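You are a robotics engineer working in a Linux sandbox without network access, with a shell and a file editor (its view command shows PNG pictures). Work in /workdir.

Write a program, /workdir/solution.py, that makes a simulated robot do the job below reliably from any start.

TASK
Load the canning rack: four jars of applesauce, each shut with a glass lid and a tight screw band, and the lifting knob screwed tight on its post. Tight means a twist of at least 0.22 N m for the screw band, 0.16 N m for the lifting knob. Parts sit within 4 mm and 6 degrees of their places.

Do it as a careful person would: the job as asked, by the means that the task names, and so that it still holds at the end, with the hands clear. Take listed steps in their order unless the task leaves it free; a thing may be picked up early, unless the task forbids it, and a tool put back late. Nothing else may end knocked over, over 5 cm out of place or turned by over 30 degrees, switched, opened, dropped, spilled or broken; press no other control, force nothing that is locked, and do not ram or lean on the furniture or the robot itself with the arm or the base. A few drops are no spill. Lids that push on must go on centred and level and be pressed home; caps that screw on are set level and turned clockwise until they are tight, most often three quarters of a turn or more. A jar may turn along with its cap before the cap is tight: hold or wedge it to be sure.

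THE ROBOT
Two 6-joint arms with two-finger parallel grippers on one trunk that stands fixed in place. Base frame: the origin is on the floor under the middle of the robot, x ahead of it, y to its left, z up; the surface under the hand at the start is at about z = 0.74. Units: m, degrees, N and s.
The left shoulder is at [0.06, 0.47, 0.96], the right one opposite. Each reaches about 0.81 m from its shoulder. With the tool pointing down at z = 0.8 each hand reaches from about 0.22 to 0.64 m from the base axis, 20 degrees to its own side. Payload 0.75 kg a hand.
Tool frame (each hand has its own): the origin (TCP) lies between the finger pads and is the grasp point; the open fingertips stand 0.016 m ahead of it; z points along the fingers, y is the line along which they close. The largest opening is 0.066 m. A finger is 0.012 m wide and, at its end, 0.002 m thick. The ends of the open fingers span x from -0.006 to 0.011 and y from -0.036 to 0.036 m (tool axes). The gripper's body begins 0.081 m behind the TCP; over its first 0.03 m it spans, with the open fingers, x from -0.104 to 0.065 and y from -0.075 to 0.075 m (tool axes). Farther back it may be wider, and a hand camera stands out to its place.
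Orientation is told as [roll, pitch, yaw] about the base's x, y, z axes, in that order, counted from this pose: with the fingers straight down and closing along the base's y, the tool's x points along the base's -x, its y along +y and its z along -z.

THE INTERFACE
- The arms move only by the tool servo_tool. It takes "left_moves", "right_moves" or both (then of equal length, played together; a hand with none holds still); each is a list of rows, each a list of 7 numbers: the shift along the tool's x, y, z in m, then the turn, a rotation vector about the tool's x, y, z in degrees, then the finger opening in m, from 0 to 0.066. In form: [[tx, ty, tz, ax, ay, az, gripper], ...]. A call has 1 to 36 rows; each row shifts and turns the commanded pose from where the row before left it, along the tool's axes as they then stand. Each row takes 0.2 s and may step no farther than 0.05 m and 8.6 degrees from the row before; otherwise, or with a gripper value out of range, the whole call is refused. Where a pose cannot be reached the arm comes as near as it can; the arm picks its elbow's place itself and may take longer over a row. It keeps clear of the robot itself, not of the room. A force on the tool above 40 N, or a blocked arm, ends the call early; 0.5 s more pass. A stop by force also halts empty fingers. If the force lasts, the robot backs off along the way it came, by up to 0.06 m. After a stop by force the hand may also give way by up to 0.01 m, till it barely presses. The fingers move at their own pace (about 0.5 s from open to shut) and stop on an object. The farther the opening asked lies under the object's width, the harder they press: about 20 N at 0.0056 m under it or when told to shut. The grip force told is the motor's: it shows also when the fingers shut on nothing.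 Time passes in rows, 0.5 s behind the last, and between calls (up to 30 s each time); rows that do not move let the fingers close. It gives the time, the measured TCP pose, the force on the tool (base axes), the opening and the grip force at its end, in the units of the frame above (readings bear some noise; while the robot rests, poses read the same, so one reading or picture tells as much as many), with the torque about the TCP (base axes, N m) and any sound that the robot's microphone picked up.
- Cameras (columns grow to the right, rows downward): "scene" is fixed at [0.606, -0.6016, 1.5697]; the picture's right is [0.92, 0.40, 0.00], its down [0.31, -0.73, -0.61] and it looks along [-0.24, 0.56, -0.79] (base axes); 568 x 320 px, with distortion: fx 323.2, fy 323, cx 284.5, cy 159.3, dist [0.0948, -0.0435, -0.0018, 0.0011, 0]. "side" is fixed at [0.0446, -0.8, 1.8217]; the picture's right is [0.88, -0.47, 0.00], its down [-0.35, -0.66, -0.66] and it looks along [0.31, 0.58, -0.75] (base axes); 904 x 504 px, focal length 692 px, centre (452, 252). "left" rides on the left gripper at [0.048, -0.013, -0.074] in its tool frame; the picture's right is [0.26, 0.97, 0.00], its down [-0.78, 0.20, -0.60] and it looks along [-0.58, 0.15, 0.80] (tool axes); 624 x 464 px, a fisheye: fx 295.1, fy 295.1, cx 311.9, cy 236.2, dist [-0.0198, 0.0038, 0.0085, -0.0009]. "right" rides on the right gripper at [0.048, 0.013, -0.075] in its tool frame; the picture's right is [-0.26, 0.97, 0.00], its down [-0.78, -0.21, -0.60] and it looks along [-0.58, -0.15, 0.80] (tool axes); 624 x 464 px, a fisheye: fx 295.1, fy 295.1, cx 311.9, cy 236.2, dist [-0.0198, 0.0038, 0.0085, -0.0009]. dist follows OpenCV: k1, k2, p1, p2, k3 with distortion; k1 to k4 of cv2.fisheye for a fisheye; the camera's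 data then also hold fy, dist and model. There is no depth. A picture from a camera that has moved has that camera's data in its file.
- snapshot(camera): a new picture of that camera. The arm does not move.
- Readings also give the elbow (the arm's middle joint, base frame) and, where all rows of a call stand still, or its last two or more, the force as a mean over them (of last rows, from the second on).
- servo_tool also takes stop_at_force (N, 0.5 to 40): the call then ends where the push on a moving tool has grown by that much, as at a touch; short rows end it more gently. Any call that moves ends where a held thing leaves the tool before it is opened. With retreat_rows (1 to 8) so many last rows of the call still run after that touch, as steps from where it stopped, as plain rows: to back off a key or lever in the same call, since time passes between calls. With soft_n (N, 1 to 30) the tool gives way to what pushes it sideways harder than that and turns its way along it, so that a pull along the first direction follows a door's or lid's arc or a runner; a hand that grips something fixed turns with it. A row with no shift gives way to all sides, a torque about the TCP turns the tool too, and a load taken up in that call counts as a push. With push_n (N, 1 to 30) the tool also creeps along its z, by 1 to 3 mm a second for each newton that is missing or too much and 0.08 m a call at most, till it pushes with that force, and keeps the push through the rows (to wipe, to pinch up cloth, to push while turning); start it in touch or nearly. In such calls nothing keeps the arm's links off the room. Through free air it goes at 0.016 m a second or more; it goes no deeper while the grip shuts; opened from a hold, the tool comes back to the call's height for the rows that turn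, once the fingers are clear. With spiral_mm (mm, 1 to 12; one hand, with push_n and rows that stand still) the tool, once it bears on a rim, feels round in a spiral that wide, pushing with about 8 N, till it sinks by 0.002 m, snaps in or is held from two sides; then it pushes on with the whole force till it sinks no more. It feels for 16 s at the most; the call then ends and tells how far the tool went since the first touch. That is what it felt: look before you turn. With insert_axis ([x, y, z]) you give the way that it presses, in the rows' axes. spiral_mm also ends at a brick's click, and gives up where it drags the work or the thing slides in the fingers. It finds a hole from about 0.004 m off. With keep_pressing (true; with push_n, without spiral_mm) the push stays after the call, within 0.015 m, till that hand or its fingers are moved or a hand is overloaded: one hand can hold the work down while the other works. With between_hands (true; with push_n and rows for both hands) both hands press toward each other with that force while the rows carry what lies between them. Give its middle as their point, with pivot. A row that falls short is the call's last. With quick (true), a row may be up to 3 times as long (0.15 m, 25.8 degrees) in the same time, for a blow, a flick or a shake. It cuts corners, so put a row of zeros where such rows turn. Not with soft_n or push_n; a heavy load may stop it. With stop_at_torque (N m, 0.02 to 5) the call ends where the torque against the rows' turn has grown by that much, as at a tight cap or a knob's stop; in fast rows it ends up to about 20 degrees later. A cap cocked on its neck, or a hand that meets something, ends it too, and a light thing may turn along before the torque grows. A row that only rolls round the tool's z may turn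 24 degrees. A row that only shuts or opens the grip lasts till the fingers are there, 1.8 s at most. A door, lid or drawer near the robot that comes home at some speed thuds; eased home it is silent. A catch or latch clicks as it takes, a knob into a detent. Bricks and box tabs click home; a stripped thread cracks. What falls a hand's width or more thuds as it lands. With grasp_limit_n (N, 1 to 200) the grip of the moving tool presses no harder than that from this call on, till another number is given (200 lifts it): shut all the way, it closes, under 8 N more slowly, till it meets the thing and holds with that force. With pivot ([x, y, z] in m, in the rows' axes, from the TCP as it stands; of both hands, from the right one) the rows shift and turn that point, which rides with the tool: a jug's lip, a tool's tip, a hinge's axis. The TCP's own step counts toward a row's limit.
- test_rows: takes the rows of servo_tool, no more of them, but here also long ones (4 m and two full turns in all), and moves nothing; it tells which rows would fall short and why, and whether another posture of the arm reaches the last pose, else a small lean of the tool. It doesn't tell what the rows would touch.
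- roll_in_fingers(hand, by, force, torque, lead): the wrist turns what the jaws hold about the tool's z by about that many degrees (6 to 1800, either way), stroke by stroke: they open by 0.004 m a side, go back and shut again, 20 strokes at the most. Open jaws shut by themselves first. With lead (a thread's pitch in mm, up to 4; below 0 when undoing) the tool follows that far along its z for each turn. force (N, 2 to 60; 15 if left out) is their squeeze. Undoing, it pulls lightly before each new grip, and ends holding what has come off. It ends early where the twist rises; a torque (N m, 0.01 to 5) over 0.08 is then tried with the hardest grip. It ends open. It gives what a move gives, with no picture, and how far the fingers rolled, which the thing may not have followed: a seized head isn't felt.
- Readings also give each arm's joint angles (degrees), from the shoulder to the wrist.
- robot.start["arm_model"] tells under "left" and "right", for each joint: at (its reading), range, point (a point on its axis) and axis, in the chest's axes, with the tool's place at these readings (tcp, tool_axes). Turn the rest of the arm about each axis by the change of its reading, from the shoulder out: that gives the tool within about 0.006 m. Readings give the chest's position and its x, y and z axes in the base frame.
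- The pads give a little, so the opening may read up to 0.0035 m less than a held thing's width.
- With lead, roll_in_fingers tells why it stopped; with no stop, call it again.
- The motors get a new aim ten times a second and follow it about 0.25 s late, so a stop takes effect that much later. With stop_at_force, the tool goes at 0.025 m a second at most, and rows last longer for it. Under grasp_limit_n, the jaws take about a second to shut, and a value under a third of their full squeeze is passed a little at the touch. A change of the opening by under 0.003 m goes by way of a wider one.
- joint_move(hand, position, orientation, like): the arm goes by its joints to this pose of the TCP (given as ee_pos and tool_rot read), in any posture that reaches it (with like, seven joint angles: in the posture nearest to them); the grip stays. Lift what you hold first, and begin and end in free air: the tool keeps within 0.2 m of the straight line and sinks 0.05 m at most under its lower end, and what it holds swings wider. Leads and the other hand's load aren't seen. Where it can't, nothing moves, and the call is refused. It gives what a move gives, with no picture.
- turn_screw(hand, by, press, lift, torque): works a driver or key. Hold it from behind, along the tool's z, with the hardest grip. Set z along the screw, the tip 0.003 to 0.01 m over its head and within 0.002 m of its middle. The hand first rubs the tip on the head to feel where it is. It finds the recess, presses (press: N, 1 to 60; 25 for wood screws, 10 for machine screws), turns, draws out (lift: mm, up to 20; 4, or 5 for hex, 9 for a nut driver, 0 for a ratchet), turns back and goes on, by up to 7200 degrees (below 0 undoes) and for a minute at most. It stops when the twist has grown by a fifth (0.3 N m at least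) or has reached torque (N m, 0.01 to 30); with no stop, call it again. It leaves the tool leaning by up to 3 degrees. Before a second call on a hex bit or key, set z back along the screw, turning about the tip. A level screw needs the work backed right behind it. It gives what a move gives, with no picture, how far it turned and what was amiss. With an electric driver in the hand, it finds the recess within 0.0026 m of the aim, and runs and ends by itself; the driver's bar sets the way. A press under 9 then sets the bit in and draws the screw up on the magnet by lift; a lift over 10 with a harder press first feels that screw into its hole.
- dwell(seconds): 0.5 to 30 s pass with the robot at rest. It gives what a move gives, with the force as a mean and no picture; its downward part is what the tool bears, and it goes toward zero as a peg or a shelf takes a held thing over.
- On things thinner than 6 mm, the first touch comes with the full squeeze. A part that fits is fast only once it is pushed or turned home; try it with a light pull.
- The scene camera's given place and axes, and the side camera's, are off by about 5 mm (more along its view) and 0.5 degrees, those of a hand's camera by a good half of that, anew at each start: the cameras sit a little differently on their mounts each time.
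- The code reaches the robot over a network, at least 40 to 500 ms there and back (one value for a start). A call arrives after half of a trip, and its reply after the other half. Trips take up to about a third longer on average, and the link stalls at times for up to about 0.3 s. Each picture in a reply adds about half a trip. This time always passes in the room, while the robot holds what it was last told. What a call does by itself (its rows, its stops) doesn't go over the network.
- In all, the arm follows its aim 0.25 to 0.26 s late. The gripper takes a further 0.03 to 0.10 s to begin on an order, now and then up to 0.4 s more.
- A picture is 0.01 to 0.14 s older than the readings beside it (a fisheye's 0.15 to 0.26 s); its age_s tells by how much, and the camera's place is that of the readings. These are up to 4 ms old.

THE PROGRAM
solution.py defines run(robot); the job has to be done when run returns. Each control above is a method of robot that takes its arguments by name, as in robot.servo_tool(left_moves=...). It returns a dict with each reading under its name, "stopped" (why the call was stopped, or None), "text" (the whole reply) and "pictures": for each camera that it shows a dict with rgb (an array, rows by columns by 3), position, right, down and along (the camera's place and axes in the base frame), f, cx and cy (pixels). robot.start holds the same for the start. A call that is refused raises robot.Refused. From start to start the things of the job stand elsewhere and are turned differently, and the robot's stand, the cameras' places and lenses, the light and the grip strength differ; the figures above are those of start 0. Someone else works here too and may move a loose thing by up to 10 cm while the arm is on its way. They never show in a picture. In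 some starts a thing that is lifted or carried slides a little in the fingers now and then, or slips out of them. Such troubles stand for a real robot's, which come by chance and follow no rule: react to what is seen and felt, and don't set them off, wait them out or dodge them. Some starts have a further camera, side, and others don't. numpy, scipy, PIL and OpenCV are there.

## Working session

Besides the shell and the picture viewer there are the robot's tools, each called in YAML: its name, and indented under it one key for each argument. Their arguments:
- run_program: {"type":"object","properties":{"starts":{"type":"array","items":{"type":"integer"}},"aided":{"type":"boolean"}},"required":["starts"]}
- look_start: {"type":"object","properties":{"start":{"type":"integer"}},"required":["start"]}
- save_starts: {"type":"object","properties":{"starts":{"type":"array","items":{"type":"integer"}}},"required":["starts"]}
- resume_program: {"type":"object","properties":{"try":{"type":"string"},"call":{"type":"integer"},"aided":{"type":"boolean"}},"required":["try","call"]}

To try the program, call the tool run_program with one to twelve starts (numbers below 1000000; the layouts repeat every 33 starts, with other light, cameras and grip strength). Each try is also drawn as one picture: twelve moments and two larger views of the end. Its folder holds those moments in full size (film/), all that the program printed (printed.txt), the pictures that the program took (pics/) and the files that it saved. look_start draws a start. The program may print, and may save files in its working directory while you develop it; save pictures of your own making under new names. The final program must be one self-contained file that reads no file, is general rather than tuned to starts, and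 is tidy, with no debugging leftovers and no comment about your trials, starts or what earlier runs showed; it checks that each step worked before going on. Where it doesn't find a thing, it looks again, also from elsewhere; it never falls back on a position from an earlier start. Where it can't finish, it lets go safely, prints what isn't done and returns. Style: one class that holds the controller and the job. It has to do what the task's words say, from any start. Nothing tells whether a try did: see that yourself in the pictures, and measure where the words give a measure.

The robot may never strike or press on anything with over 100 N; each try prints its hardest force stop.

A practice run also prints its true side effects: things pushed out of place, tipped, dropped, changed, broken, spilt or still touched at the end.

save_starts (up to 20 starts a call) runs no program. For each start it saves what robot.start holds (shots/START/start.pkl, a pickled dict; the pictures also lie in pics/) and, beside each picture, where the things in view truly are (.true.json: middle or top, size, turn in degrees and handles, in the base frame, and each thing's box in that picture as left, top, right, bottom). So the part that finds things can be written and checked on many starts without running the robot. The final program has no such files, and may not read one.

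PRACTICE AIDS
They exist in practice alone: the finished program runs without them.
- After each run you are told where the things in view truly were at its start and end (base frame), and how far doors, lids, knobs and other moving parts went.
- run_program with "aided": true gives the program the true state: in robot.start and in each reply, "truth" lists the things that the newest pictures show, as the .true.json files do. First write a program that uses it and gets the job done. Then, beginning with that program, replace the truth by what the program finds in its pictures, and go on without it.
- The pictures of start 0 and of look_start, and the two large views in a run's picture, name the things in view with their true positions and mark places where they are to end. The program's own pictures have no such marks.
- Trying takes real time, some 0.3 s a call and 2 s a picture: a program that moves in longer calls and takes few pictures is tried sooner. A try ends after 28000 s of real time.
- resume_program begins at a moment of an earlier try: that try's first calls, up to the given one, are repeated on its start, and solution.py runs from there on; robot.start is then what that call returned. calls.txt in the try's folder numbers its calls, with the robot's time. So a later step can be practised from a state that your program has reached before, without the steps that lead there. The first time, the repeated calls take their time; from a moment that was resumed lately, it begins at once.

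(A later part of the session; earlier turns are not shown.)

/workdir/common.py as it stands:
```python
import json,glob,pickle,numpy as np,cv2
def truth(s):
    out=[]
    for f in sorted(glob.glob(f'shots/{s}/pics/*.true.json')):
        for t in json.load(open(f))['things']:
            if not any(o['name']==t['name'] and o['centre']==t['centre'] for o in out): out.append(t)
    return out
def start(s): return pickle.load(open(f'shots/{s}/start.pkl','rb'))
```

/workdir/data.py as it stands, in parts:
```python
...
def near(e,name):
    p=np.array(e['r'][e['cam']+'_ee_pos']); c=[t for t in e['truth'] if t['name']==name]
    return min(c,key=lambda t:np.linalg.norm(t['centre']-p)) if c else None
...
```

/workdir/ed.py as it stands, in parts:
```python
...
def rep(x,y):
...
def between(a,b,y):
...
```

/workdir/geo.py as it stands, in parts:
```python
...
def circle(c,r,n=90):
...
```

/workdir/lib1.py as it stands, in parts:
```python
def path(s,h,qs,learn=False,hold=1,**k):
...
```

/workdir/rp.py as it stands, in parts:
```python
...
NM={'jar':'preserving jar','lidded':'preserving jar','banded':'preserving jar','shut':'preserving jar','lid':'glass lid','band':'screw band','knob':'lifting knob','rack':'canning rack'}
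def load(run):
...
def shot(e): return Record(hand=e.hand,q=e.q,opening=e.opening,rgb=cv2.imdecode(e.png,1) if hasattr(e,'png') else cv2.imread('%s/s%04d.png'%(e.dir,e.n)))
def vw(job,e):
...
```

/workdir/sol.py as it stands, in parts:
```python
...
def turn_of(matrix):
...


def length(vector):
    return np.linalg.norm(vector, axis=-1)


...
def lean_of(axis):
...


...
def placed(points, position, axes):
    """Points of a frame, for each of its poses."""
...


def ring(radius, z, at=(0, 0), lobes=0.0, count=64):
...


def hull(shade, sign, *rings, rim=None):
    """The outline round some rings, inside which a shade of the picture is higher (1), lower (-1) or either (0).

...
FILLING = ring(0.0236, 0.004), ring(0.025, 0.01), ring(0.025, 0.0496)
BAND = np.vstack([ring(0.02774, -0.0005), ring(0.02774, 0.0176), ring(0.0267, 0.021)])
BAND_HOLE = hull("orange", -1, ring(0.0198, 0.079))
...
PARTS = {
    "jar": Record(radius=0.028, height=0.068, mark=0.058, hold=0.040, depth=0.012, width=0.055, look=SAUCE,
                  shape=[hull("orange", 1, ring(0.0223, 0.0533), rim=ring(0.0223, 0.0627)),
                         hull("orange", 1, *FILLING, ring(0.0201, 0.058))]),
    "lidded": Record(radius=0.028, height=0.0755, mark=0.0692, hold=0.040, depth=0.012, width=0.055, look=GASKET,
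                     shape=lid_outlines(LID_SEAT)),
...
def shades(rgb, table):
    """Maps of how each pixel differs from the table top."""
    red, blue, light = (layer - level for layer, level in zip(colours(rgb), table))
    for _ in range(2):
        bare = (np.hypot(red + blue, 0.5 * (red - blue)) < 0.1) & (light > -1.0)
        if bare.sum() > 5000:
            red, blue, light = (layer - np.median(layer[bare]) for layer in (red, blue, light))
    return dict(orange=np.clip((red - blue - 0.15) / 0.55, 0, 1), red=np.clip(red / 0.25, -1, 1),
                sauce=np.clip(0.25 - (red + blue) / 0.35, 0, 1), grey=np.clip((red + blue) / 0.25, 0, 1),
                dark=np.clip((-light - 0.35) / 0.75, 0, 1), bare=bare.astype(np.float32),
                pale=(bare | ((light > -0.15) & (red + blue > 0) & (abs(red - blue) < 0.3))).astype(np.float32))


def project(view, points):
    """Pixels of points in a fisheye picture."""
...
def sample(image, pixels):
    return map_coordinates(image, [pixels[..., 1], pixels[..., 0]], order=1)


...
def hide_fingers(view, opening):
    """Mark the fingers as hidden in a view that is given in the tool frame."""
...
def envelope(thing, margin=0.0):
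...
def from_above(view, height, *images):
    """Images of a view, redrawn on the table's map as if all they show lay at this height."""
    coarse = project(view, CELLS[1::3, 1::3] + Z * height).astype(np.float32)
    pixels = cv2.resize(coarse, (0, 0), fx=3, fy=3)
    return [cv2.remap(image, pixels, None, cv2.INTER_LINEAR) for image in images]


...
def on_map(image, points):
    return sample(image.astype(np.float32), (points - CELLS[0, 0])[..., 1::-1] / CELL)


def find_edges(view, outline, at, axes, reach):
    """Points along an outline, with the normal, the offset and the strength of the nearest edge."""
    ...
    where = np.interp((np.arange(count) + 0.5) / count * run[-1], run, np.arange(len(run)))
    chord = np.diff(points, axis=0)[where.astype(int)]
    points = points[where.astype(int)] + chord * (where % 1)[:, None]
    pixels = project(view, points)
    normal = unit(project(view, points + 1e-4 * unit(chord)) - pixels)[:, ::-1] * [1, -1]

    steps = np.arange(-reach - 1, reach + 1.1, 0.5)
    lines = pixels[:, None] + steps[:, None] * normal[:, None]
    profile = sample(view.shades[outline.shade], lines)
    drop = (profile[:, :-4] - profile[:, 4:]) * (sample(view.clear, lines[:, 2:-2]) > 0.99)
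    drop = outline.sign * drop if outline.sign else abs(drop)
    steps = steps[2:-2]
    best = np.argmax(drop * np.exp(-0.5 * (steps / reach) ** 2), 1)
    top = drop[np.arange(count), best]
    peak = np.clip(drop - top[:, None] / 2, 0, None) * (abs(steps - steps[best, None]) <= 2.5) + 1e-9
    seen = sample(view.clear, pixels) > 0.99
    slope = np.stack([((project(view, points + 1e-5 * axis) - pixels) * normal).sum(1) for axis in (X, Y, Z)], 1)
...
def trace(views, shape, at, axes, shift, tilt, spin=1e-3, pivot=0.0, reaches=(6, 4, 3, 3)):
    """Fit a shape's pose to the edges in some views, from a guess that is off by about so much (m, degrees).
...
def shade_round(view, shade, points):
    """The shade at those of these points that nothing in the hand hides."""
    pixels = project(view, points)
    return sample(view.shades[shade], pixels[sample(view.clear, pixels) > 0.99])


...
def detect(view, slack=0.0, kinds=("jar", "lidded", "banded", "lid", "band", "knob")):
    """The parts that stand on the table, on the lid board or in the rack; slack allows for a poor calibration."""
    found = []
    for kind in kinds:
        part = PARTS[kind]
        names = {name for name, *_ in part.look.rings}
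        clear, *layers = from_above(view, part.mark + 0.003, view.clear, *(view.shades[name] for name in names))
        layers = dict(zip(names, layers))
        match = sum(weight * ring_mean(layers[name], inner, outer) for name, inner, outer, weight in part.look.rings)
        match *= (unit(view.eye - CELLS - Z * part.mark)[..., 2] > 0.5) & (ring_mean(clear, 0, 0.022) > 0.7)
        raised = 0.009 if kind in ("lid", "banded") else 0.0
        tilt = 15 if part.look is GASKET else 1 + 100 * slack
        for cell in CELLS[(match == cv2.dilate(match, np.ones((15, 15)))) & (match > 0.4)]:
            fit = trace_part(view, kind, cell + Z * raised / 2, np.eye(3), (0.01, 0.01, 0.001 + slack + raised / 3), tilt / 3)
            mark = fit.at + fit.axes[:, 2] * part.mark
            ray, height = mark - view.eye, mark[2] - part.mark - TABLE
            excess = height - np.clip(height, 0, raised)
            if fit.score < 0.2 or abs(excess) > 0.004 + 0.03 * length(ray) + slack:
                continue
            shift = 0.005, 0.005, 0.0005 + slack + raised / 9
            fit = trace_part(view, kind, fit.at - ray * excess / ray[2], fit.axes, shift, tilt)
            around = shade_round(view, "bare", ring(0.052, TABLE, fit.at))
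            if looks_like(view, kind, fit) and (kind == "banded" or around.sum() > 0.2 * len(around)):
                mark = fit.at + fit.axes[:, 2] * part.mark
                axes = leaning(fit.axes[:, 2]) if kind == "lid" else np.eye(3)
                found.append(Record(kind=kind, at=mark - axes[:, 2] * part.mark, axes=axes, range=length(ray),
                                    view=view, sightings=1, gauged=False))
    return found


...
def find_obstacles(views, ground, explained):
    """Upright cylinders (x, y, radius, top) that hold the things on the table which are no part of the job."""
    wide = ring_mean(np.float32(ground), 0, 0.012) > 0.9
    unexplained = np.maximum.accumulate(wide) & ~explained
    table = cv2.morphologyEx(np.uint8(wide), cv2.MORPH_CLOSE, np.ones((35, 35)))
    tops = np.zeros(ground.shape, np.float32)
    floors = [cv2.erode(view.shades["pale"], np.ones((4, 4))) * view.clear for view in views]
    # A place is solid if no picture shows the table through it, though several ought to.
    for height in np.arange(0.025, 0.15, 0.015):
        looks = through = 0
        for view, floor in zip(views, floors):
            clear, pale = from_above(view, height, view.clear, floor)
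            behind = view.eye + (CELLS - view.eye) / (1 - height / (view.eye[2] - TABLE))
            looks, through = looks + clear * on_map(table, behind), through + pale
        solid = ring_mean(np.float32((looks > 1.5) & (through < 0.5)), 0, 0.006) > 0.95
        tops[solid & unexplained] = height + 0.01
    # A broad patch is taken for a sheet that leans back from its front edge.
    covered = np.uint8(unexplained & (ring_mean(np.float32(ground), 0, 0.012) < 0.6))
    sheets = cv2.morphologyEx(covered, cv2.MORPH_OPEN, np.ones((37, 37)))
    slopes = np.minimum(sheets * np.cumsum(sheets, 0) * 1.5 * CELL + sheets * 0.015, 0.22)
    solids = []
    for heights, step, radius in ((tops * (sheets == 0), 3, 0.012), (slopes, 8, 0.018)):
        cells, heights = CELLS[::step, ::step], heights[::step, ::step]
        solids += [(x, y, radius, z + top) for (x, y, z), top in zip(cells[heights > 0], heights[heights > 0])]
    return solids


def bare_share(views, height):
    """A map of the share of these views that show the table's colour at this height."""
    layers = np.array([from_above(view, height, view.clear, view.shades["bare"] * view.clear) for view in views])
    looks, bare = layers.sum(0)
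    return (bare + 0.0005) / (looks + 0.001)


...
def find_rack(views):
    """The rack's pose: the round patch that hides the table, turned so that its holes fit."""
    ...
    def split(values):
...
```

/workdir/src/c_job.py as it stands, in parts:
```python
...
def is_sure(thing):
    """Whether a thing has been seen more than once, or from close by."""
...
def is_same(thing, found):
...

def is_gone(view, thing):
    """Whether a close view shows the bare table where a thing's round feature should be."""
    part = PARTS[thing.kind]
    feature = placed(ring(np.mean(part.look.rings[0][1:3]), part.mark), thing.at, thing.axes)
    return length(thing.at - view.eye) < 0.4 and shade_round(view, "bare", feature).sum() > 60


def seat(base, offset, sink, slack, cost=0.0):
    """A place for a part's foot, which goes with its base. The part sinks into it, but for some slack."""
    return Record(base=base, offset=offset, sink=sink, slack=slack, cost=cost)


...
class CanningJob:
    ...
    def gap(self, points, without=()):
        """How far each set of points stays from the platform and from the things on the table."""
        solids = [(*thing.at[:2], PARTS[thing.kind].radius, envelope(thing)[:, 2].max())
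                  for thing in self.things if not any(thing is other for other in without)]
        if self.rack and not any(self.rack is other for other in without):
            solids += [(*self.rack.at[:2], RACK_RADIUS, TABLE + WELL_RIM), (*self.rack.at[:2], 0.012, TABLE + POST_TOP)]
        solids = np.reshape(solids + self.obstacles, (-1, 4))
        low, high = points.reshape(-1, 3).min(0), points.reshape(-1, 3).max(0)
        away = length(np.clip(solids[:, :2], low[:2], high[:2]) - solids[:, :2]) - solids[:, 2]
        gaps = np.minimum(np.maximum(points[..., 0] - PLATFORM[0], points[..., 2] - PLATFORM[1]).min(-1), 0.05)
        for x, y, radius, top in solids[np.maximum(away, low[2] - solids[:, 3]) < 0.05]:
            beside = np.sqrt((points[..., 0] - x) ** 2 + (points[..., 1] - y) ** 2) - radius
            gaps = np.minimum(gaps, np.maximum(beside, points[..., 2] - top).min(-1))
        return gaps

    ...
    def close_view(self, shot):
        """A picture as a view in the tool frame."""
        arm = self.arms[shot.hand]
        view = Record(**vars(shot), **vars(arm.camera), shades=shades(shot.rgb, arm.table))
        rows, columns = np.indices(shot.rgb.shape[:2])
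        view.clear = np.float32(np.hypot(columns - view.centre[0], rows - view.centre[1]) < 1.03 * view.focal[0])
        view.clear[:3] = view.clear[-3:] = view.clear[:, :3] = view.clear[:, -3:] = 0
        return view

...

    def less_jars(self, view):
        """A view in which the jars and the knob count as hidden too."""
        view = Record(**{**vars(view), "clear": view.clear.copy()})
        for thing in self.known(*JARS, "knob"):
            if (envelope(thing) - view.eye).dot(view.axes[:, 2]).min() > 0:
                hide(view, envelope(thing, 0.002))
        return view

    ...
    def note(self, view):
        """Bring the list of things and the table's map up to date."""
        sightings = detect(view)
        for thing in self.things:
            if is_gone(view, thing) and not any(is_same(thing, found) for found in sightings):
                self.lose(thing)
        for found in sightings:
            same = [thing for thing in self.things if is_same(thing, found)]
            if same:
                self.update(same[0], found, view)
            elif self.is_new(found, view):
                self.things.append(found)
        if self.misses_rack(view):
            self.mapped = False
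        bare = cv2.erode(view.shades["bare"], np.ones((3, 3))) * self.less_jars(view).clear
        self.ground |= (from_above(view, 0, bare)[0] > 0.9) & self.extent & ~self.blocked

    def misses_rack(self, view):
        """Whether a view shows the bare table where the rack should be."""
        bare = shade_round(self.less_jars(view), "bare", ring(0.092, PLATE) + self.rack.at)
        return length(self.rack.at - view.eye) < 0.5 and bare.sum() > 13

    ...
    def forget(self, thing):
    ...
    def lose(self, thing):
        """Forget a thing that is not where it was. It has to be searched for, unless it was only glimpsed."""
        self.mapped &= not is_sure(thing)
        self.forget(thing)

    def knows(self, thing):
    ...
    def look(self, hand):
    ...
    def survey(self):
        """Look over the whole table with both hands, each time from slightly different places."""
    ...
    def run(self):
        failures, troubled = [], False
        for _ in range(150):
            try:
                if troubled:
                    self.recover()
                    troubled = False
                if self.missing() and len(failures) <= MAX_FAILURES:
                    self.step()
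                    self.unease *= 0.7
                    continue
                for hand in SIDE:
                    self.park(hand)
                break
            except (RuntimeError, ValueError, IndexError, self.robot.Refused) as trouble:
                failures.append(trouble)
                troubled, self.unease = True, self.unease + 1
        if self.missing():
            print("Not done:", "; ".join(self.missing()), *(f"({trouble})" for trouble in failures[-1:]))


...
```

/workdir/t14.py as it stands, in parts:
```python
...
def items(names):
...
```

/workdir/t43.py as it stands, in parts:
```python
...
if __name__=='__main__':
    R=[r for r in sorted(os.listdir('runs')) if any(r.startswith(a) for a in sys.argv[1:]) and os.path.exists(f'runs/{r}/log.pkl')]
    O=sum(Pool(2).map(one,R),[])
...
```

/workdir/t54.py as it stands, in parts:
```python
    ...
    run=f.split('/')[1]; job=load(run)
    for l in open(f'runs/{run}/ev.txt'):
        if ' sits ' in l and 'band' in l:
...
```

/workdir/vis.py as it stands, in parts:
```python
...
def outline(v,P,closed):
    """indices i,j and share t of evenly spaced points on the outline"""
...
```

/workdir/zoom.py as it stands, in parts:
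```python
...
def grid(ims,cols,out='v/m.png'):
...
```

View /workdir/v/m.png

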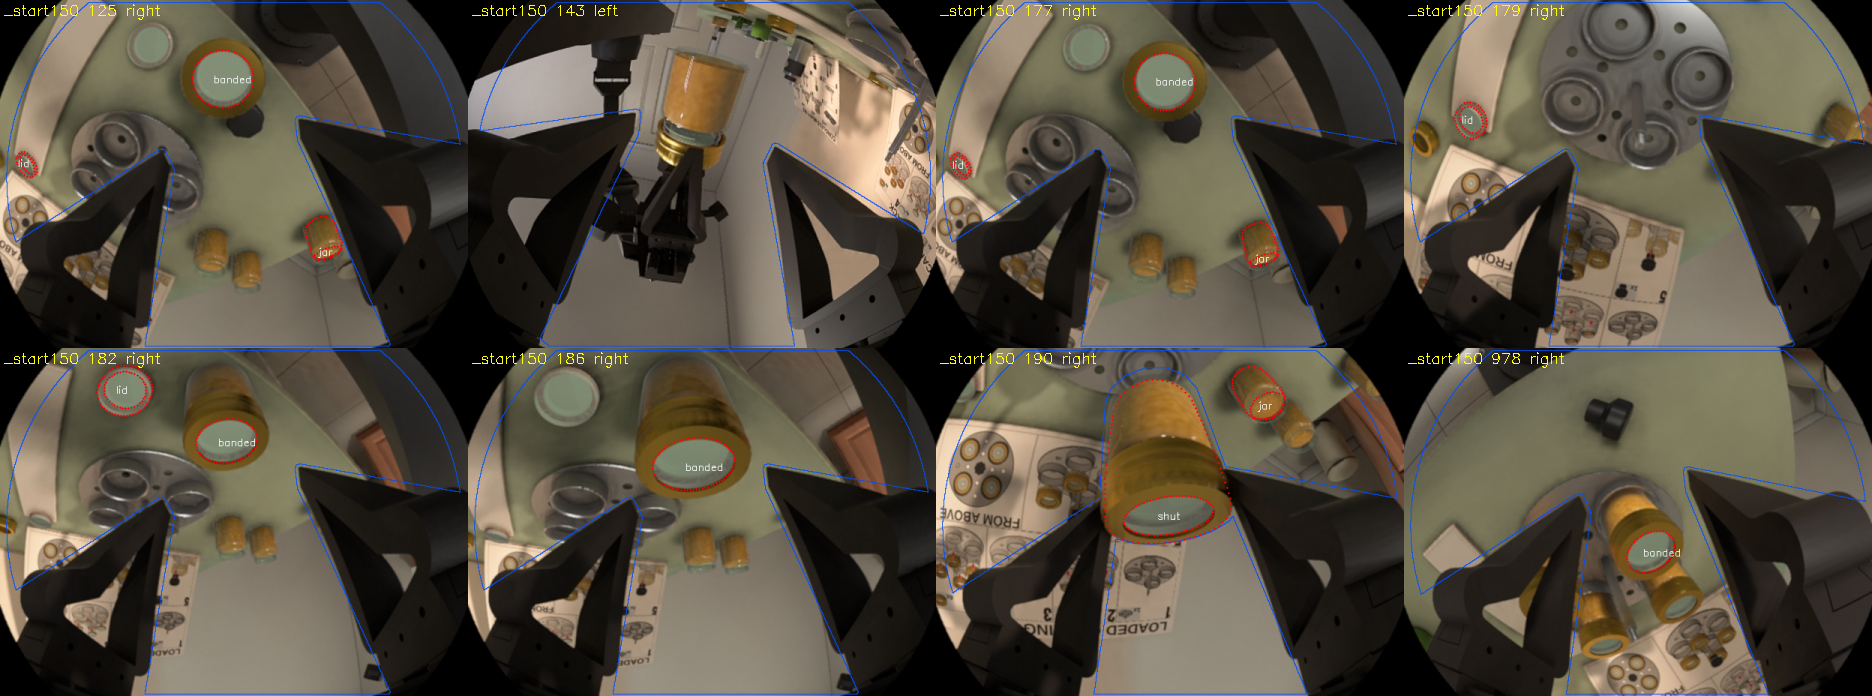

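```bash
cd /workdir && for r in 030_start52 031_start129 031_start131; do echo == $r; grep -B7 -A9 "left the tool" runs/$r/ev.txt | cut -c1-170; done; cat rs.py
```

```text
== 030_start52
 484  1142   seen jar[ 0.3   -0.002  0.74 ] err[ 2.  -0.9  0.2] tilt0
 484  1142  carry_out PLAN right lid[ 0.611 -0.15   0.745]->jar [ 0.3   -0.002  0.803] t40 y0/-20 c7.9
 493  1163   gauged lid[ 0.609 -0.155  0.751] lean34.2 err[ 0.4 -4.9  3. ] tilt26
 493  1163  carry_out PLAN right lid[ 0.609 -0.155  0.751]->jar [ 0.3   -0.002  0.803] t50 y0/60 c9.9
 496  1170   settle r [-0.4 -0.2  0.1]
 498  1174   down r [ 0.7 -0.   1. ] F [3.6, 1.8, -0.3]
 499  1175   grip r 0.0461 18.5
 500  1177   STOP stopped in row 4 (right hand): the held thing left the tool; the commanded pose is now the measured one
 500  1177  TROUBLE stopped in row 4 (right hand): the held thing left the tool; the commanded pose is now the measured one
 500  1177  recover
 504  1183   roll r 10 q6 0 T -0.02 z0.8064 F [2.3, 0.5, -1.8] 0.0655 False
 504  1183  survey
 538  1248   errors ('left', array([ 0.7, -1. ,  0.6, -1.3, -0.1, -3.7, -0. , -0.2, -1.1, -0. , -0.2])) ('right', array([ 0.7, -0.9,  0.1, -2.2, -1.9,  1.9, -7.9,  2.1, -
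 538  1248   obstacles 393 rack [0.4882 0.0481 0.74  ]
 538  1248   knob[0.584 0.329 0.74 ]#17 band[ 0.684 -0.254  0.74 ]#9 shut[0.535 0.005 0.745]#13 shut[ 0.438 -0.001  0.745]#15 shut[0.533 0.097 0.745]#9 jar[ 0.3   -0.002 
 538  1248  carry_out PLAN right lid[ 0.617 -0.147  0.744]->jar [ 0.3   -0.002  0.803] t40 y10/-20 c7.1
 547  1280   gauged lid[ 0.616 -0.148  0.745] lean14.0 err[ 0.6 -0.4 -1.1] tilt19
 547  1280  carry_out PLAN right lid[ 0.616 -0.148  0.745]->jar [ 0.3   -0.002  0.803] t35 y10/-10 c6.6
== 031_start129
 546  1276  carry_out PLAN right lid[ 0.599 -0.211  0.744]->jar [0.288 0.008 0.802] t10 y10/0 c1.8
 555  1296   gauged lid[ 0.595 -0.212  0.748] lean0.0 err[-3.4 -0.5  0.5] tilt0
 555  1296  carry_out PLAN right lid[ 0.595 -0.212  0.748]->jar [0.288 0.008 0.802] t10 y0/0 c1.8
 558  1302   settle r [-0.4 -0.7 -1.1]
 562  1310   settle r [-0.1  0.4  0.2]
 568  1323   down r [1.3 1.3 0.6] F [6.8, 2.9, -1.4]
 569  1325   grip r 0.0469 18.3
 570  1327   STOP stopped in row 9 (right hand): the held thing left the tool; the commanded pose is now the measured one
 570  1327  TROUBLE stopped in row 9 (right hand): the held thing left the tool; the commanded pose is now the measured one
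 570  1327  recover
 574  1333  survey
 608  1398   errors ('left', array([-0.2, -0.8,  0.3,  0.8,  0.9,  0.3,  0.8, -0.3, -1.7,  0.1,  0.2])) ('right', array([-0.7, -0.8,  0.5,  1.9,  0.4, -0.6,  0. , -1.1, -
 608  1398   obstacles 316 rack [ 0.468 -0.048  0.74 ]
 608  1398   knob[ 0.28  -0.121  0.74 ]#17 shut[0.518 0.002 0.745]#25 shut[ 0.418 -0.002  0.745]#22 band[ 0.505 -0.37   0.74 ]#15 shut[ 0.514 -0.097  0.745]#9 jar[0.288 0
 608  1398  carry_out PLAN right lid[ 0.594 -0.207  0.747]->jar [0.288 0.008 0.802] t0 y-20/0 c0.3
 617  1427   gauged lid[ 0.594 -0.207  0.748] lean0.0 err[-2.2 -2.4  0.5] tilt0
 617  1427  carry_out PLAN right lid[ 0.594 -0.207  0.748]->jar [0.288 0.008 0.802] t10 y10/0 c1.8
 623  1442   settle r [ 0.4  0.3 -0.7]
== 031_start131
 154   374   rack [0.5837 0.0036 0.74  ] 2.8 err[-0.3  1.6  0.5] tilt0
 157   379   seen shut[ 0.392 -0.092  0.74 ] err[2.  0.2 0. ] tilt0
 159   384   settle l [-0.9 -0.3  0.5]
 166   400   settle l [-0.6 -1.9 -0.3]
 168   404   settle l [0.2 0.6 0.7]
 170   408   down l [ 0.5 -2.1  1.9] F [2.6, -5.9, -0.5]
 171   410   grip l 0.054 33.4
 172   412   STOP stopped in row 10 (left hand): the held thing left the tool; the commanded pose is now the measured one
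 172   412  TROUBLE stopped in row 10 (left hand): the held thing left the tool; the commanded pose is now the measured one
 172   412  recover
 176   418   roll l 8 q6 0 T 0.01 z0.8897 F [-0.1, -1.1, -1.1] 0.0658 False
 176   418  survey
 210   481   errors ('left', array([ 0.7, -0.9,  0.6, -1.6,  0.9,  2. ,  1.8,  1. , -0.3,  0.1, -0.1])) ('right', array([ 1.3, -0.8,  0.4, -4.3, -1.3,  1.2, -5.6,  2.1, -
 210   481   obstacles 274 rack [0.5833 0.0024 0.74  ]
 210   481   jar[0.424 0.26  0.74 ]#7 lid[ 0.391 -0.169  0.742]#15 lid[ 0.559 -0.161  0.746]#21 lid[ 0.671 -0.158  0.746]#14 knob[0.404 0.069 0.74 ]#10 jar[0.587 0.279 0.
 210   481  screw_band banded[ 0.387 -0.106  0.74 ]
 213   500   seen banded[ 0.389 -0.105  0.738] err[-0.5 -1.3 -2.4] tilt0
 216   508   settle r [ 0.1 -0.7  0.3]
# replay the first survey offline: python rs.py 025
from rp import *
from common import truth
from multiprocessing import Pool
def resurvey(run):
    job=load(run); S=[shot(e) for e in job.snaps[:16]]; it=iter(S)
    job.pose=lambda h:(np.array([0,0.08 if h=='left' else -.2,1]),0); job.use=job.travel=lambda *a:0; job.snapshot=lambda h:next(it)
    job.calibrated=True; job.chance=np.random.default_rng(0); job.knob_on=job.knob_tight=False; job.survey(); return job
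def one(run):
    job=resurvey(run); n=int(run.split('start')[1])%33; T=truth(n); s=run[9:]+' '; E=[]
    for t in T:
        k={b:a for a,b in NM.items() if a in LOOSE}.get(t['name'])
        if k:
            d=[length((x.at+x.axes[:,2]*PARTS[k].height/2-t['centre'])[:2]) for x in job.things if x.kind==k]; E.append(min(d+[1])*1000)
        if t['name']==NM['rack']: s+='rack %s '%((job.rack.at-t['centre'])[:2]*1000).round(1)
    s+='n%d err %s sight %s obs %d'%(len(job.things),np.sort(E)[[6,-3,-2,-1]].round(1),sorted(t.sightings for t in job.things)[:4],len(job.obstacles))
    g=job.ground; im=np.dstack([g*60,g*110,g*60]).astype(np.uint8); P=lambda x,y:(int((y+.6)/CELL),int((x-.15)/CELL))
    for x,y,r_,t in sorted(job.obstacles,key=lambda o:o[3]): cv2.circle(im,P(x,y),int(r_/CELL),(0,int(max(0,255-(t-.74)*1500)),255),-1)
    for t in job.things: cv2.circle(im,P(*t.at[:2]),int(PARTS[t.kind].radius/CELL),dict(jar=(0,160,255),lid=(255,255,0),band=(255,0,255)).get(t.kind,(255,255,255)),1)
    for t in T:
        if t['name'] in('motor unit','gear head'): cv2.circle(im,P(*t['centre'][:2]),10,(255,0,0),1)
    cv2.circle(im,P(*job.rack.at[:2]),41,(255,255,255),1); im=im[::-1,::-1].copy(); cv2.putText(im,run,(3,290),0,.5,(255,255,255))
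    return s,im
if __name__=='__main__':
    runs=[d[5:] for r in sys.argv[1:] for d in sorted(glob.glob(f'runs/{r}*'))]
    O=Pool(2).map(one,runs,1); print('\n'.join(o[0] for o in O)); grid([o[1] for o in O],3)
```

```bash
cd /workdir && grep "PLAN [a-z]* \(lidded\|banded\)\[" runs/*/ev.txt | cut -c1-150; grep -A6 "PLAN [a-z]* \(lidded\|banded\)\[" runs/03[123]*/ev.txt | grep inhand | cut -c1-150;  python - <<'E'
from rp import *
job=load('034_start134'); e=job.snaps[-1]; print(e.n,e.held)
v=job.close_view(shot(e)); hide_fingers(v,e.opening); h=Record(**e.held); ims=[]
for sh in ([BAND_HOLE],[hull("orange",1,*FILLING,BAND+Z*.0645)],[hull("orange",1,*FILLING,BAND+Z*.0645),hull("orange",-1,ring(0.0198,0.0835))]):
    f=trace([v],sh,h.at,h.axes,(0.003,0.0007,0.003),4,pivot=.04,reaches=(16,10,8,5,3,3)); print(f.score,f.seen,f.at,lean_of(f.axes[:,2]*-1))
    im=cv2.cvtColor(v.rgb,4).copy()
    for o in sh:
        for p in project(v,find_edges(v,o,f.at,f.axes,3)[0]): cv2.circle(im,(int(p[0]),int(p[1])),1,(0,0,255),-1)
    ims.append(im)
grid(ims,3)
E
```

```text
runs/024_start1/ev.txt:  32    56  carry_out PLAN right lidded[ 0.479 -0.214  0.74 ]->table [ 0.45  -0.125  0.74 ] t0 y-30/0 c17.3
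runs/028_start5/ev.txt:  36    67  carry_out PLAN left lidded[0.313 0.247 0.74 ]->table [ 0.338 -0.013  0.74 ] t0 y0/-10 c12.7
runs/029_start73/ev.txt: 214   481  carry_out PLAN right banded[ 0.391 -0.089  0.739]->table [ 0.388 -0.125  0.74 ] t0 y20/0 c14.7
runs/034_start134/ev.txt: 631  1635  carry_out PLAN right banded[0.373 0.005 0.74 ]->table [ 0.363 -0.038  0.74 ] t0 y-20/-10 c13.7
643 {'kind': 'banded', 'at': array([0.0054, 0.    , 0.0446]), 'axes': array([[-0.8048, -0.5936, -0.0019],
       [-0.5936,  0.8048, -0.0022],
       [ 0.0029, -0.0006, -1.    ]]), 'score': 0.0, 'refuges': 0}
1.0 0.7333333333333333 [0.0129 0.0004 0.0445] 5.989746574944044
0.8633345170454545 0.6111111111111112 [ 0.0063 -0.0002  0.0476] 0.576120752928601
0.6795566746445952 0.6777777777777778 [ 0.0066 -0.0003  0.0478] 1.4479203886689471
```

View /workdir/v/m.png

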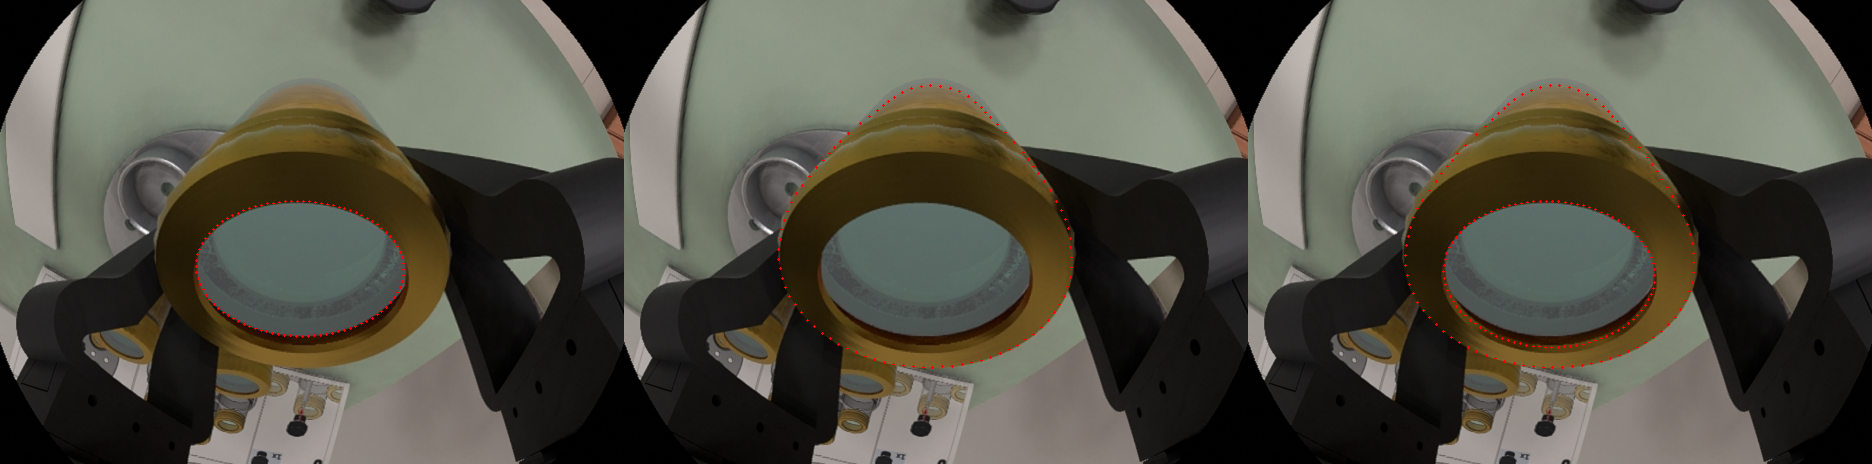

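```bash
cd /workdir && cat > t57.py <<'E'
# things that turn up at a new place on the table
from rp import *
import os
for run in [r for r in sorted(os.listdir('runs')) if any(r.startswith(a) for a in sys.argv[1:]) and os.path.exists(f'runs/{r}/log.pkl')]:
    job=load(run); L=[l for l in open(f'runs/{run}/ev.txt') if l[:4].strip().isdigit() and l[11:13]!='  ' and l[12]!=' ']
    K=[]; out=[]; lastn={}
    for e in job.snaps:
        for t in e.truth:
            c=np.array(t['centre']); nm=t['name']
            if 'jar' in nm and (c[1]<0.04 or c[2]>.776): continue
            if nm in(NM['lid'],NM['band'],NM['knob']) and c[2]>.762: continue
            same=[k for k in K if k[0]==nm]; near=min(same,key=lambda k:length(k[1]-c)) if same else None
            if near and length(near[1]-c)<.004 and abs(near[2]-t['tilt'])<6: near[3]=e.n; continue
            if near and e.n>40 and length(near[1]-c)<.11:
                acts=[l[12:].split('[')[0].strip().replace('carry_out PLAN ','') for l in L if near[3]-25<int(l[:4])<=e.n and not l[12:].startswith(('errors','obstacles'))]
                out.append('  %d-%d %s %s moved %dmm tilt %d->%d | %s'%(near[3],e.n,nm,near[1],length(near[1]-c)*1000,near[2],t['tilt'],'; '.join(acts[-3:])[:90]))
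            K.append([nm,c,t['tilt'],e.n])
    print(run); print('\n'.join(out))
E
python t57.py 034 031
```

```text
031_start100
  39-41 screw band [ 0.345 -0.315  0.75 ] moved 60mm tilt 0->0 | right lid
  642-654 lifting knob [0.349 0.069 0.757] moved 91mm tilt 0->0 | drag_rack; drag_rack
  656-671 canning rack [ 0.534 -0.001  0.798] moved 108mm tilt 0->0 | drag_rack; drag_rack; left knob
031_start103
  613-625 lifting knob [ 0.407 -0.134  0.757] moved 76mm tilt 0->0 | drag_rack; drag_rack
  627-638 canning rack [ 0.571 -0.089  0.798] moved 79mm tilt 0->0 | drag_rack; drag_rack; right knob
031_start107
  44-299 preserving jar [0.298 0.071 0.774] moved 34mm tilt 0->0 | right band; screw_band banded; right shut
  605-616 canning rack [0.479 0.051 0.798] moved 32mm tilt 0->0 | drag_rack; left knob
031_start109
  148-152 canning rack [0.541 0.099 0.798] moved 62mm tilt 0->0 | left shut; TROUBLE the rack is not where it was; recover
  653-665 lid board [ 0.508 -0.067  0.744] moved 5mm tilt 0->0 | 
031_start113
  70-72 glass lid [ 0.383 -0.213  0.746] moved 60mm tilt 0->0 | right lid; right lid
  676-690 canning rack [0.54  0.05  0.798] moved 81mm tilt 0->0 | drag_rack; left knob
  698-710 lifting knob [0.652 0.3   0.757] moved 51mm tilt 0->0 | drag_rack; left knob; left knob
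031_start114
  322-322 drive rod [ 0.373 -0.575  0.787] moved 60mm tilt 0->0 | left jar
  509-518 lid board [ 0.504 -0.075  0.744] moved 4mm tilt 0->0 | right lid
  650-661 canning rack [0.516 0.09  0.798] moved 37mm tilt 0->0 | left shut; drag_rack; left knob
031_start120
  454-459 preserving jar [0.62  0.28  0.774] moved 60mm tilt 0->0 | left jar; TROUBLE the jar is not where it was; recover
  652-664 lid board [ 0.521 -0.159  0.744] moved 6mm tilt 0->0 | drag_rack; left knob
031_start125
  638-649 canning rack [0.535 0.006 0.798] moved 106mm tilt 0->0 | drag_rack; right knob
  661-673 lifting knob [ 0.394 -0.079  0.757] moved 88mm tilt 0->0 | right knob; left knob
031_start127
  214-524 glass lid [ 0.314 -0.093  0.746] moved 59mm tilt 0->0 | TROUBLE the jar is not where it was; recover; survey
031_start129
  365-371 screw band [ 0.49 -0.32  0.75] moved 51mm tilt 0->0 | right band; TROUBLE something stands in the way beside the band; recover
  563-576 glass lid [ 0.598 -0.211  0.754] moved 6mm tilt 0->0 | TROUBLE stopped in row 9 (right hand): the held thing left the tool; the commanded pose is
  740-750 canning rack [ 0.469 -0.047  0.798] moved 27mm tilt 0->0 | drag_rack; right knob
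031_start131
  790-800 canning rack [0.475 0.097 0.798] moved 5mm tilt 0->0 | 
  817-832 canning rack [0.48  0.094 0.798] moved 12mm tilt 0->0 | TROUBLE the knob has slipped in the fingers; recover
  790-864 canning rack [0.475 0.097 0.798] moved 10mm tilt 0->0 | recover; drag_rack; right knob
  872-884 lifting knob [ 0.426 -0.042  0.757] moved 68mm tilt 0->0 | drag_rack; right knob; left knob
031_start152
  69-72 canning rack [0.471 0.059 0.798] moved 47mm tilt 0->0 | right lid; right lid
  663-675 lifting knob [0.419 0.207 0.757] moved 20mm tilt 0->0 | drag_rack; drag_rack
  69-687 canning rack [0.471 0.059 0.798] moved 24mm tilt 0->0 | drag_rack; drag_rack; left knob
034_start134

034_start144
  688-699 canning rack [0.516 0.031 0.798] moved 74mm tilt 0->0 | drag_rack; right knob
  707-719 lifting knob [ 0.333 -0.083  0.757] moved 72mm tilt 0->0 | drag_rack; right knob; left knob
  744-757 canning rack [0.462 0.083 0.798] moved 4mm tilt 0->0 | screw_knob left
034_start148
  691-703 canning rack [0.488 0.01  0.798] moved 70mm tilt 0->0 | left shut; drag_rack; left knob
034_start150
  186-190 lifting knob [ 0.294 -0.009  0.757] moved 18mm tilt 0->69 | right shut
  267-272 glass lid [ 0.311 -0.129  0.746] moved 30mm tilt 0->0 | right lid; TROUBLE something stands in the way beside the lid; recover
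  792-803 canning rack [ 0.471 -0.042  0.798] moved 36mm tilt 0->0 | drag_rack; search .
034_start157
  277-484 screw band [0.35  0.019 0.75 ] moved 63mm tilt 0->0 | TROUBLE the band has slipped in the fingers; recover; square_lid lidded
  771-782 lifting knob [0.343 0.151 0.757] moved 21mm tilt 0->0 | drag_rack; drag_rack
  784-794 canning rack [ 0.518 -0.002  0.798] moved 96mm tilt 0->0 | drag_rack; drag_rack; left knob
```

```bash
cd /workdir && cat ed.py && python - <<'E'
from ed import *
# compact shades
rep('''    """Maps of how each pixel differs from the table top."""''','''    """Maps of how each pixel differs from the table top, kept in hundredths to save memory."""''')
rep('''    return dict(orange=np.clip((red - blue - 0.15) / 0.55, 0, 1), red=np.clip(red / 0.25, -1, 1),
                sauce=np.clip(0.25 - (red + blue) / 0.35, 0, 1), grey=np.clip((red + blue) / 0.25, 0, 1),
                dark=np.clip((-light - 0.35) / 0.75, 0, 1), bare=bare.astype(np.float32),
                pale=(bare | ((light > -0.15) & (red + blue > 0) & (abs(red - blue) < 0.3))).astype(np.float32))
''','''    maps = dict(orange=np.clip((red - blue - 0.15) / 0.55, 0, 1), red=np.clip(red / 0.25, -1, 1),
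                sauce=np.clip(0.25 - (red + blue) / 0.35, 0, 1), grey=np.clip((red + blue) / 0.25, 0, 1),
                dark=np.clip((-light - 0.35) / 0.75, 0, 1), bare=bare,
                pale=bare | ((light > -0.15) & (red + blue > 0) & (abs(red - blue) < 0.3)))
    return {name: np.int8(np.round(100 * layer)) for name, layer in maps.items()}


def shade_map(view, shade):
    return np.float32(view.shades[shade]) / 100
''')
rep('''[pixels[..., 1], pixels[..., 0]], order=1)''','''[pixels[..., 1], pixels[..., 0]], float, order=1)''')
rep('''return [cv2.remap(image, pixels, None''','''return [cv2.remap(np.float32(image), pixels, None''')
rep('''    return sample(image.astype(np.float32), (points''','''    return sample(image, (points''')
rep('''profile = sample(view.shades[outline.shade], lines)''','''profile = sample(view.shades[outline.shade], lines) / 100''')
rep('''pixels[sample(view.clear, pixels) > 0.99])''','''pixels[sample(view.clear, pixels) > 0.99]) / 100''')
rep('''*(view.shades[name] for name in names))''','''*(shade_map(view, name) for name in names))''')
rep('''floors = [cv2.erode(view.shades["pale"], np.ones((4, 4))) * view.clear for view in views]''','''floors = [cv2.erode(np.uint8(shade_map(view, "pale")), np.ones((4, 4))) * view.clear for view in views]''')
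rep('''    layers = np.array([from_above(view, height, view.clear, view.shades["bare"] * view.clear) for view in views])
    looks, bare = layers.sum(0)
''','''    looks, bare = sum(np.array(from_above(view, height, view.clear, shade_map(view, "bare") * view.clear))
                      for view in views)
''')
rep('''view.clear = np.float32(np.hypot(''','''view.clear = np.uint8(np.hypot(''')
rep('''bare = cv2.erode(view.shades["bare"], np.ones((3, 3)))''','''bare = cv2.erode(shade_map(view, "bare"), np.ones((3, 3)))''')
# losing things
between('def is_gone(view, thing):','def seat(','''def solid_of(thing):
    """The upright cylinder (x, y, radius, top) that holds a thing."""
    return *thing.at[:2], PARTS[thing.kind].radius, envelope(thing)[:, 2].max()


''')
rep('''        solids = [(*thing.at[:2], PARTS[thing.kind].radius, envelope(thing)[:, 2].max())
                  for thing in self.things if not any(thing is other for other in without)]
''','''        solids = [solid_of(thing) for thing in self.things if not any(thing is other for other in without)]
''')
rep('''    def less_jars(self, view):
        """A view in which the jars and the knob count as hidden too."""''','''    def less_jars(self, view, but=None):
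        """A view in which the jars and the knob count as hidden too."""''')
rep('''            if (envelope(thing) - view.eye).dot(view.axes[:, 2]).min() > 0:''','''            if thing is not but and (envelope(thing) - view.eye).dot(view.axes[:, 2]).min() > 0:''')
rep('''            if is_gone(view, thing) and not any(is_same(thing, found) for found in sightings):''','''            if not any(is_same(thing, found) for found in sightings) and self.misses(view, thing):''')
rep('''    def misses_rack(self, view):''','''    def misses(self, view, thing):
        """Whether a close view shows the bare table where a thing's round feature should be."""
        part = PARTS[thing.kind]
        feature = placed(ring(np.mean(part.look.rings[0][1:3]), part.mark), thing.at, thing.axes)
        return length(thing.at - view.eye) < 0.4 and shade_round(self.less_jars(view, thing), "bare", feature).sum() > 60

    def misses_rack(self, view):''')
rep('''        """Forget a thing that is not where it was. It has to be searched for, unless it was only glimpsed."""
        self.mapped &= not is_sure(thing)
        self.forget(thing)
''','''        """Forget a thing that is not seen where it was. If it was sure, keep off its place till the next survey."""
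        if is_sure(thing):
            self.obstacles.append(solid_of(thing))
            self.mapped = False
        self.forget(thing)
''')
rep('''            except (RuntimeError, ValueError, IndexError, self.robot.Refused) as trouble:''','''            except Exception as trouble:''')
E
grep -n "shades\[" src/*.py; python t56.py; cat > t58.py <<'E'
from rp import *
from multiprocessing import Pool
import os
def one(a):
    run,n0,n1=a; job=load(run); S=[e for e in job.snaps if n0<e.n<=n1]
    if len(S)!=16: return ''
    job.things=[Record(kind=k,at=at,axes=ax,sightings=2,range=.1) for k,at,ax in S[0].things]
    V=[vw(job,e) for e in S]; T=[t for e in S for t in e.truth if 'rack' in t['name']][0]; o='%s %d in rack %d'%(run,n0,sum(length((t.at-T['centre'])[:2])<.1 for t in job.things))
    for W in (V,[job.less_jars(v) for v in V]):
        f=find_rack(W); o+=' | %.2f seen %.2f err %s yaw %.1f'%(f.score,f.seen,((f.at-T['centre'])[:2]*1000).round(1),(turn_of(f.axes)[2]-T['turn']+45)%90-45 if 'turn' in T else 0)
    return o
A=[]
for run in sorted(os.listdir('runs')):
    if run[:3] in ('031','034') and os.path.exists(f'runs/{run}/log.pkl'):
        A+=[(run,int(l[:4]),int(l[:4])+35) for l in open(f'runs/{run}/ev.txt') if l[12:18]=='survey' and int(l[:4])>0]
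print(load('034_start150').snaps[0].truth[0])
print('\n'.join(filter(None,Pool(2).map(one,A,1))))
E
python t58.py
```

```text
# tiny editing helper over the three source files
F=['src/a_geom.py','src/b_vision.py','src/c_job.py']; S=[open(f).read() for f in F]
def rep(x,y):
    n=[s.count(x) for s in S]; assert sum(n)==1,(n,x[:80]); i=n.index(1); S[i]=S[i].replace(x,y); open(F[i],'w').write(S[i])
def between(a,b,y):
    n=[s.count(a) for s in S]; assert sum(n)==1,(n,a); i=n.index(1); p=S[i].index(a); q=S[i].index(b,p+1); S[i]=S[i][:p]+y+S[i][q:]; open(F[i],'w').write(S[i])
src/b_vision.py:119:    return np.float32(view.shades[shade]) / 100
src/b_vision.py:196:    profile = sample(view.shades[outline.shade], lines) / 100
src/b_vision.py:289:    return sample(view.shades[shade], pixels[sample(view.clear, pixels) > 0.99]) / 100
imports (100, 103)
loaded (122, 122)
end (237, 236) 33.856659404999995 13 401 [0.486 0.01  0.74 ]
{'name': 'canning rack', 'centre': [0.471, -0.042, 0.798], 'size': [0.208, 0.208, 0.117], 'yaw': -91.0, 'tilt': 0, 'foot_top_z': [0.74, 0.857]}
031_start100 43 in rack 0 | 0.80 seen 0.68 err [-1.2 -0.8] yaw 0.0 | 0.80 seen 0.68 err [-1.2 -0.8] yaw 0.0
031_start109 156 in rack 0 | 0.79 seen 0.71 err [0.7 0.3] yaw 0.0 | 0.79 seen 0.71 err [0.7 0.3] yaw 0.0
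031_start109 579 in rack 3 | 0.53 seen 0.67 err [1.1 0.4] yaw 0.0 | 0.86 seen 0.37 err [1.1 0.3] yaw 0.0
031_start109 675 in rack 3 | 0.59 seen 0.58 err [1.  0.2] yaw 0.0 | 0.90 seen 0.35 err [1.  0.2] yaw 0.0
031_start109 727 in rack 3 | 0.54 seen 0.67 err [ 0.8 -0. ] yaw 0.0 | 0.89 seen 0.38 err [0.8 0. ] yaw 0.0
031_start109 773 in rack 3 | 0.58 seen 0.62 err [0.8 0.2] yaw 0.0 | 0.90 seen 0.37 err [0.8 0.2] yaw 0.0
031_start113 78 in rack 0 | 0.79 seen 0.67 err [-1.7  0.8] yaw 0.0 | 0.79 seen 0.67 err [-1.7  0.8] yaw 0.0
031_start120 463 in rack 3 | 0.55 seen 0.68 err [ 1.1 -1.2] yaw 0.0 | 0.86 seen 0.40 err [ 1.1 -1.2] yaw 0.0
031_start127 522 in rack 3 | 0.53 seen 0.70 err [ 1.1 -0.1] yaw 0.0 | 0.82 seen 0.41 err [ 1. -0.] yaw 0.0
031_start127 653 in rack 3 | 0.51 seen 0.68 err [ 1.2 -0.1] yaw 0.0 | 0.78 seen 0.42 err [1.2 0. ] yaw 0.0
031_start127 705 in rack 3 | 0.52 seen 0.67 err [ 1.  -0.3] yaw 0.0 | 0.80 seen 0.40 err [ 1.  -0.2] yaw 0.0
031_start127 759 in rack 3 | 0.52 seen 0.70 err [ 1.  -0.1] yaw 0.0 | 0.82 seen 0.41 err [ 1.  -0.2] yaw 0.0
031_start129 388 in rack 2 | 0.61 seen 0.67 err [-0.9 -1.3] yaw 0.0 | 0.85 seen 0.46 err [-0.9 -1.3] yaw 0.0
031_start129 574 in rack 3 | 0.51 seen 0.64 err [-1. -1.] yaw 0.0 | 0.80 seen 0.38 err [-1.1 -1. ] yaw 0.0
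031_start131 176 in rack 0 | 0.81 seen 0.73 err [-0.7  0.4] yaw 0.0 | 0.81 seen 0.73 err [-0.7  0.4] yaw 0.0
031_start152 92 in rack 0 | 0.77 seen 0.70 err [-1.3  0.6] yaw 0.0 | 0.77 seen 0.70 err [-1.3  0.6] yaw 0.0
034_start150 201 in rack 1 | 0.69 seen 0.66 err [ 0.1 -1. ] yaw 0.0 | 0.80 seen 0.55 err [ 0.1 -1. ] yaw 0.0
034_start150 473 in rack 2 | 0.60 seen 0.69 err [ 0.5 -0.8] yaw 0.0 | 0.81 seen 0.48 err [ 0.5 -0.8] yaw 0.0
034_start150 817 in rack 4 | 0.43 seen 0.59 err [ 0.5 -1.2] yaw 0.0 | 0.80 seen 0.29 err [ 0.5 -1.2] yaw 0.0
034_start150 855 in rack 4 | 0.44 seen 0.65 err [ 0.4 -1.1] yaw 0.0 | 0.81 seen 0.32 err [ 0.4 -1.2] yaw 0.0
034_start150 893 in rack 4 | 0.42 seen 0.65 err [ 0.5 -1. ] yaw 0.0 | 0.79 seen 0.31 err [ 0.4 -1. ] yaw 0.0
034_start150 931 in rack 4 | 0.46 seen 0.62 err [ 0.6 -1.3] yaw 0.0 | 0.81 seen 0.31 err [ 0.6 -1.3] yaw 0.0
034_start150 982 in rack 4 | 0.45 seen 0.66 err [ 0.4 -1.3] yaw 0.0 | 0.83 seen 0.31 err [ 0.4 -1.3] yaw 0.0
034_start150 1020 in rack 4 | 0.42 seen 0.61 err [ 0.3 -1.1] yaw 0.0 | 0.76 seen 0.30 err [ 0.3 -1.1] yaw 0.0
034_start150 1058 in rack 4 | 0.45 seen 0.64 err [ 0.3 -1.2] yaw 0.0 | 0.85 seen 0.30 err [ 0.2 -1.2] yaw 0.0
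```

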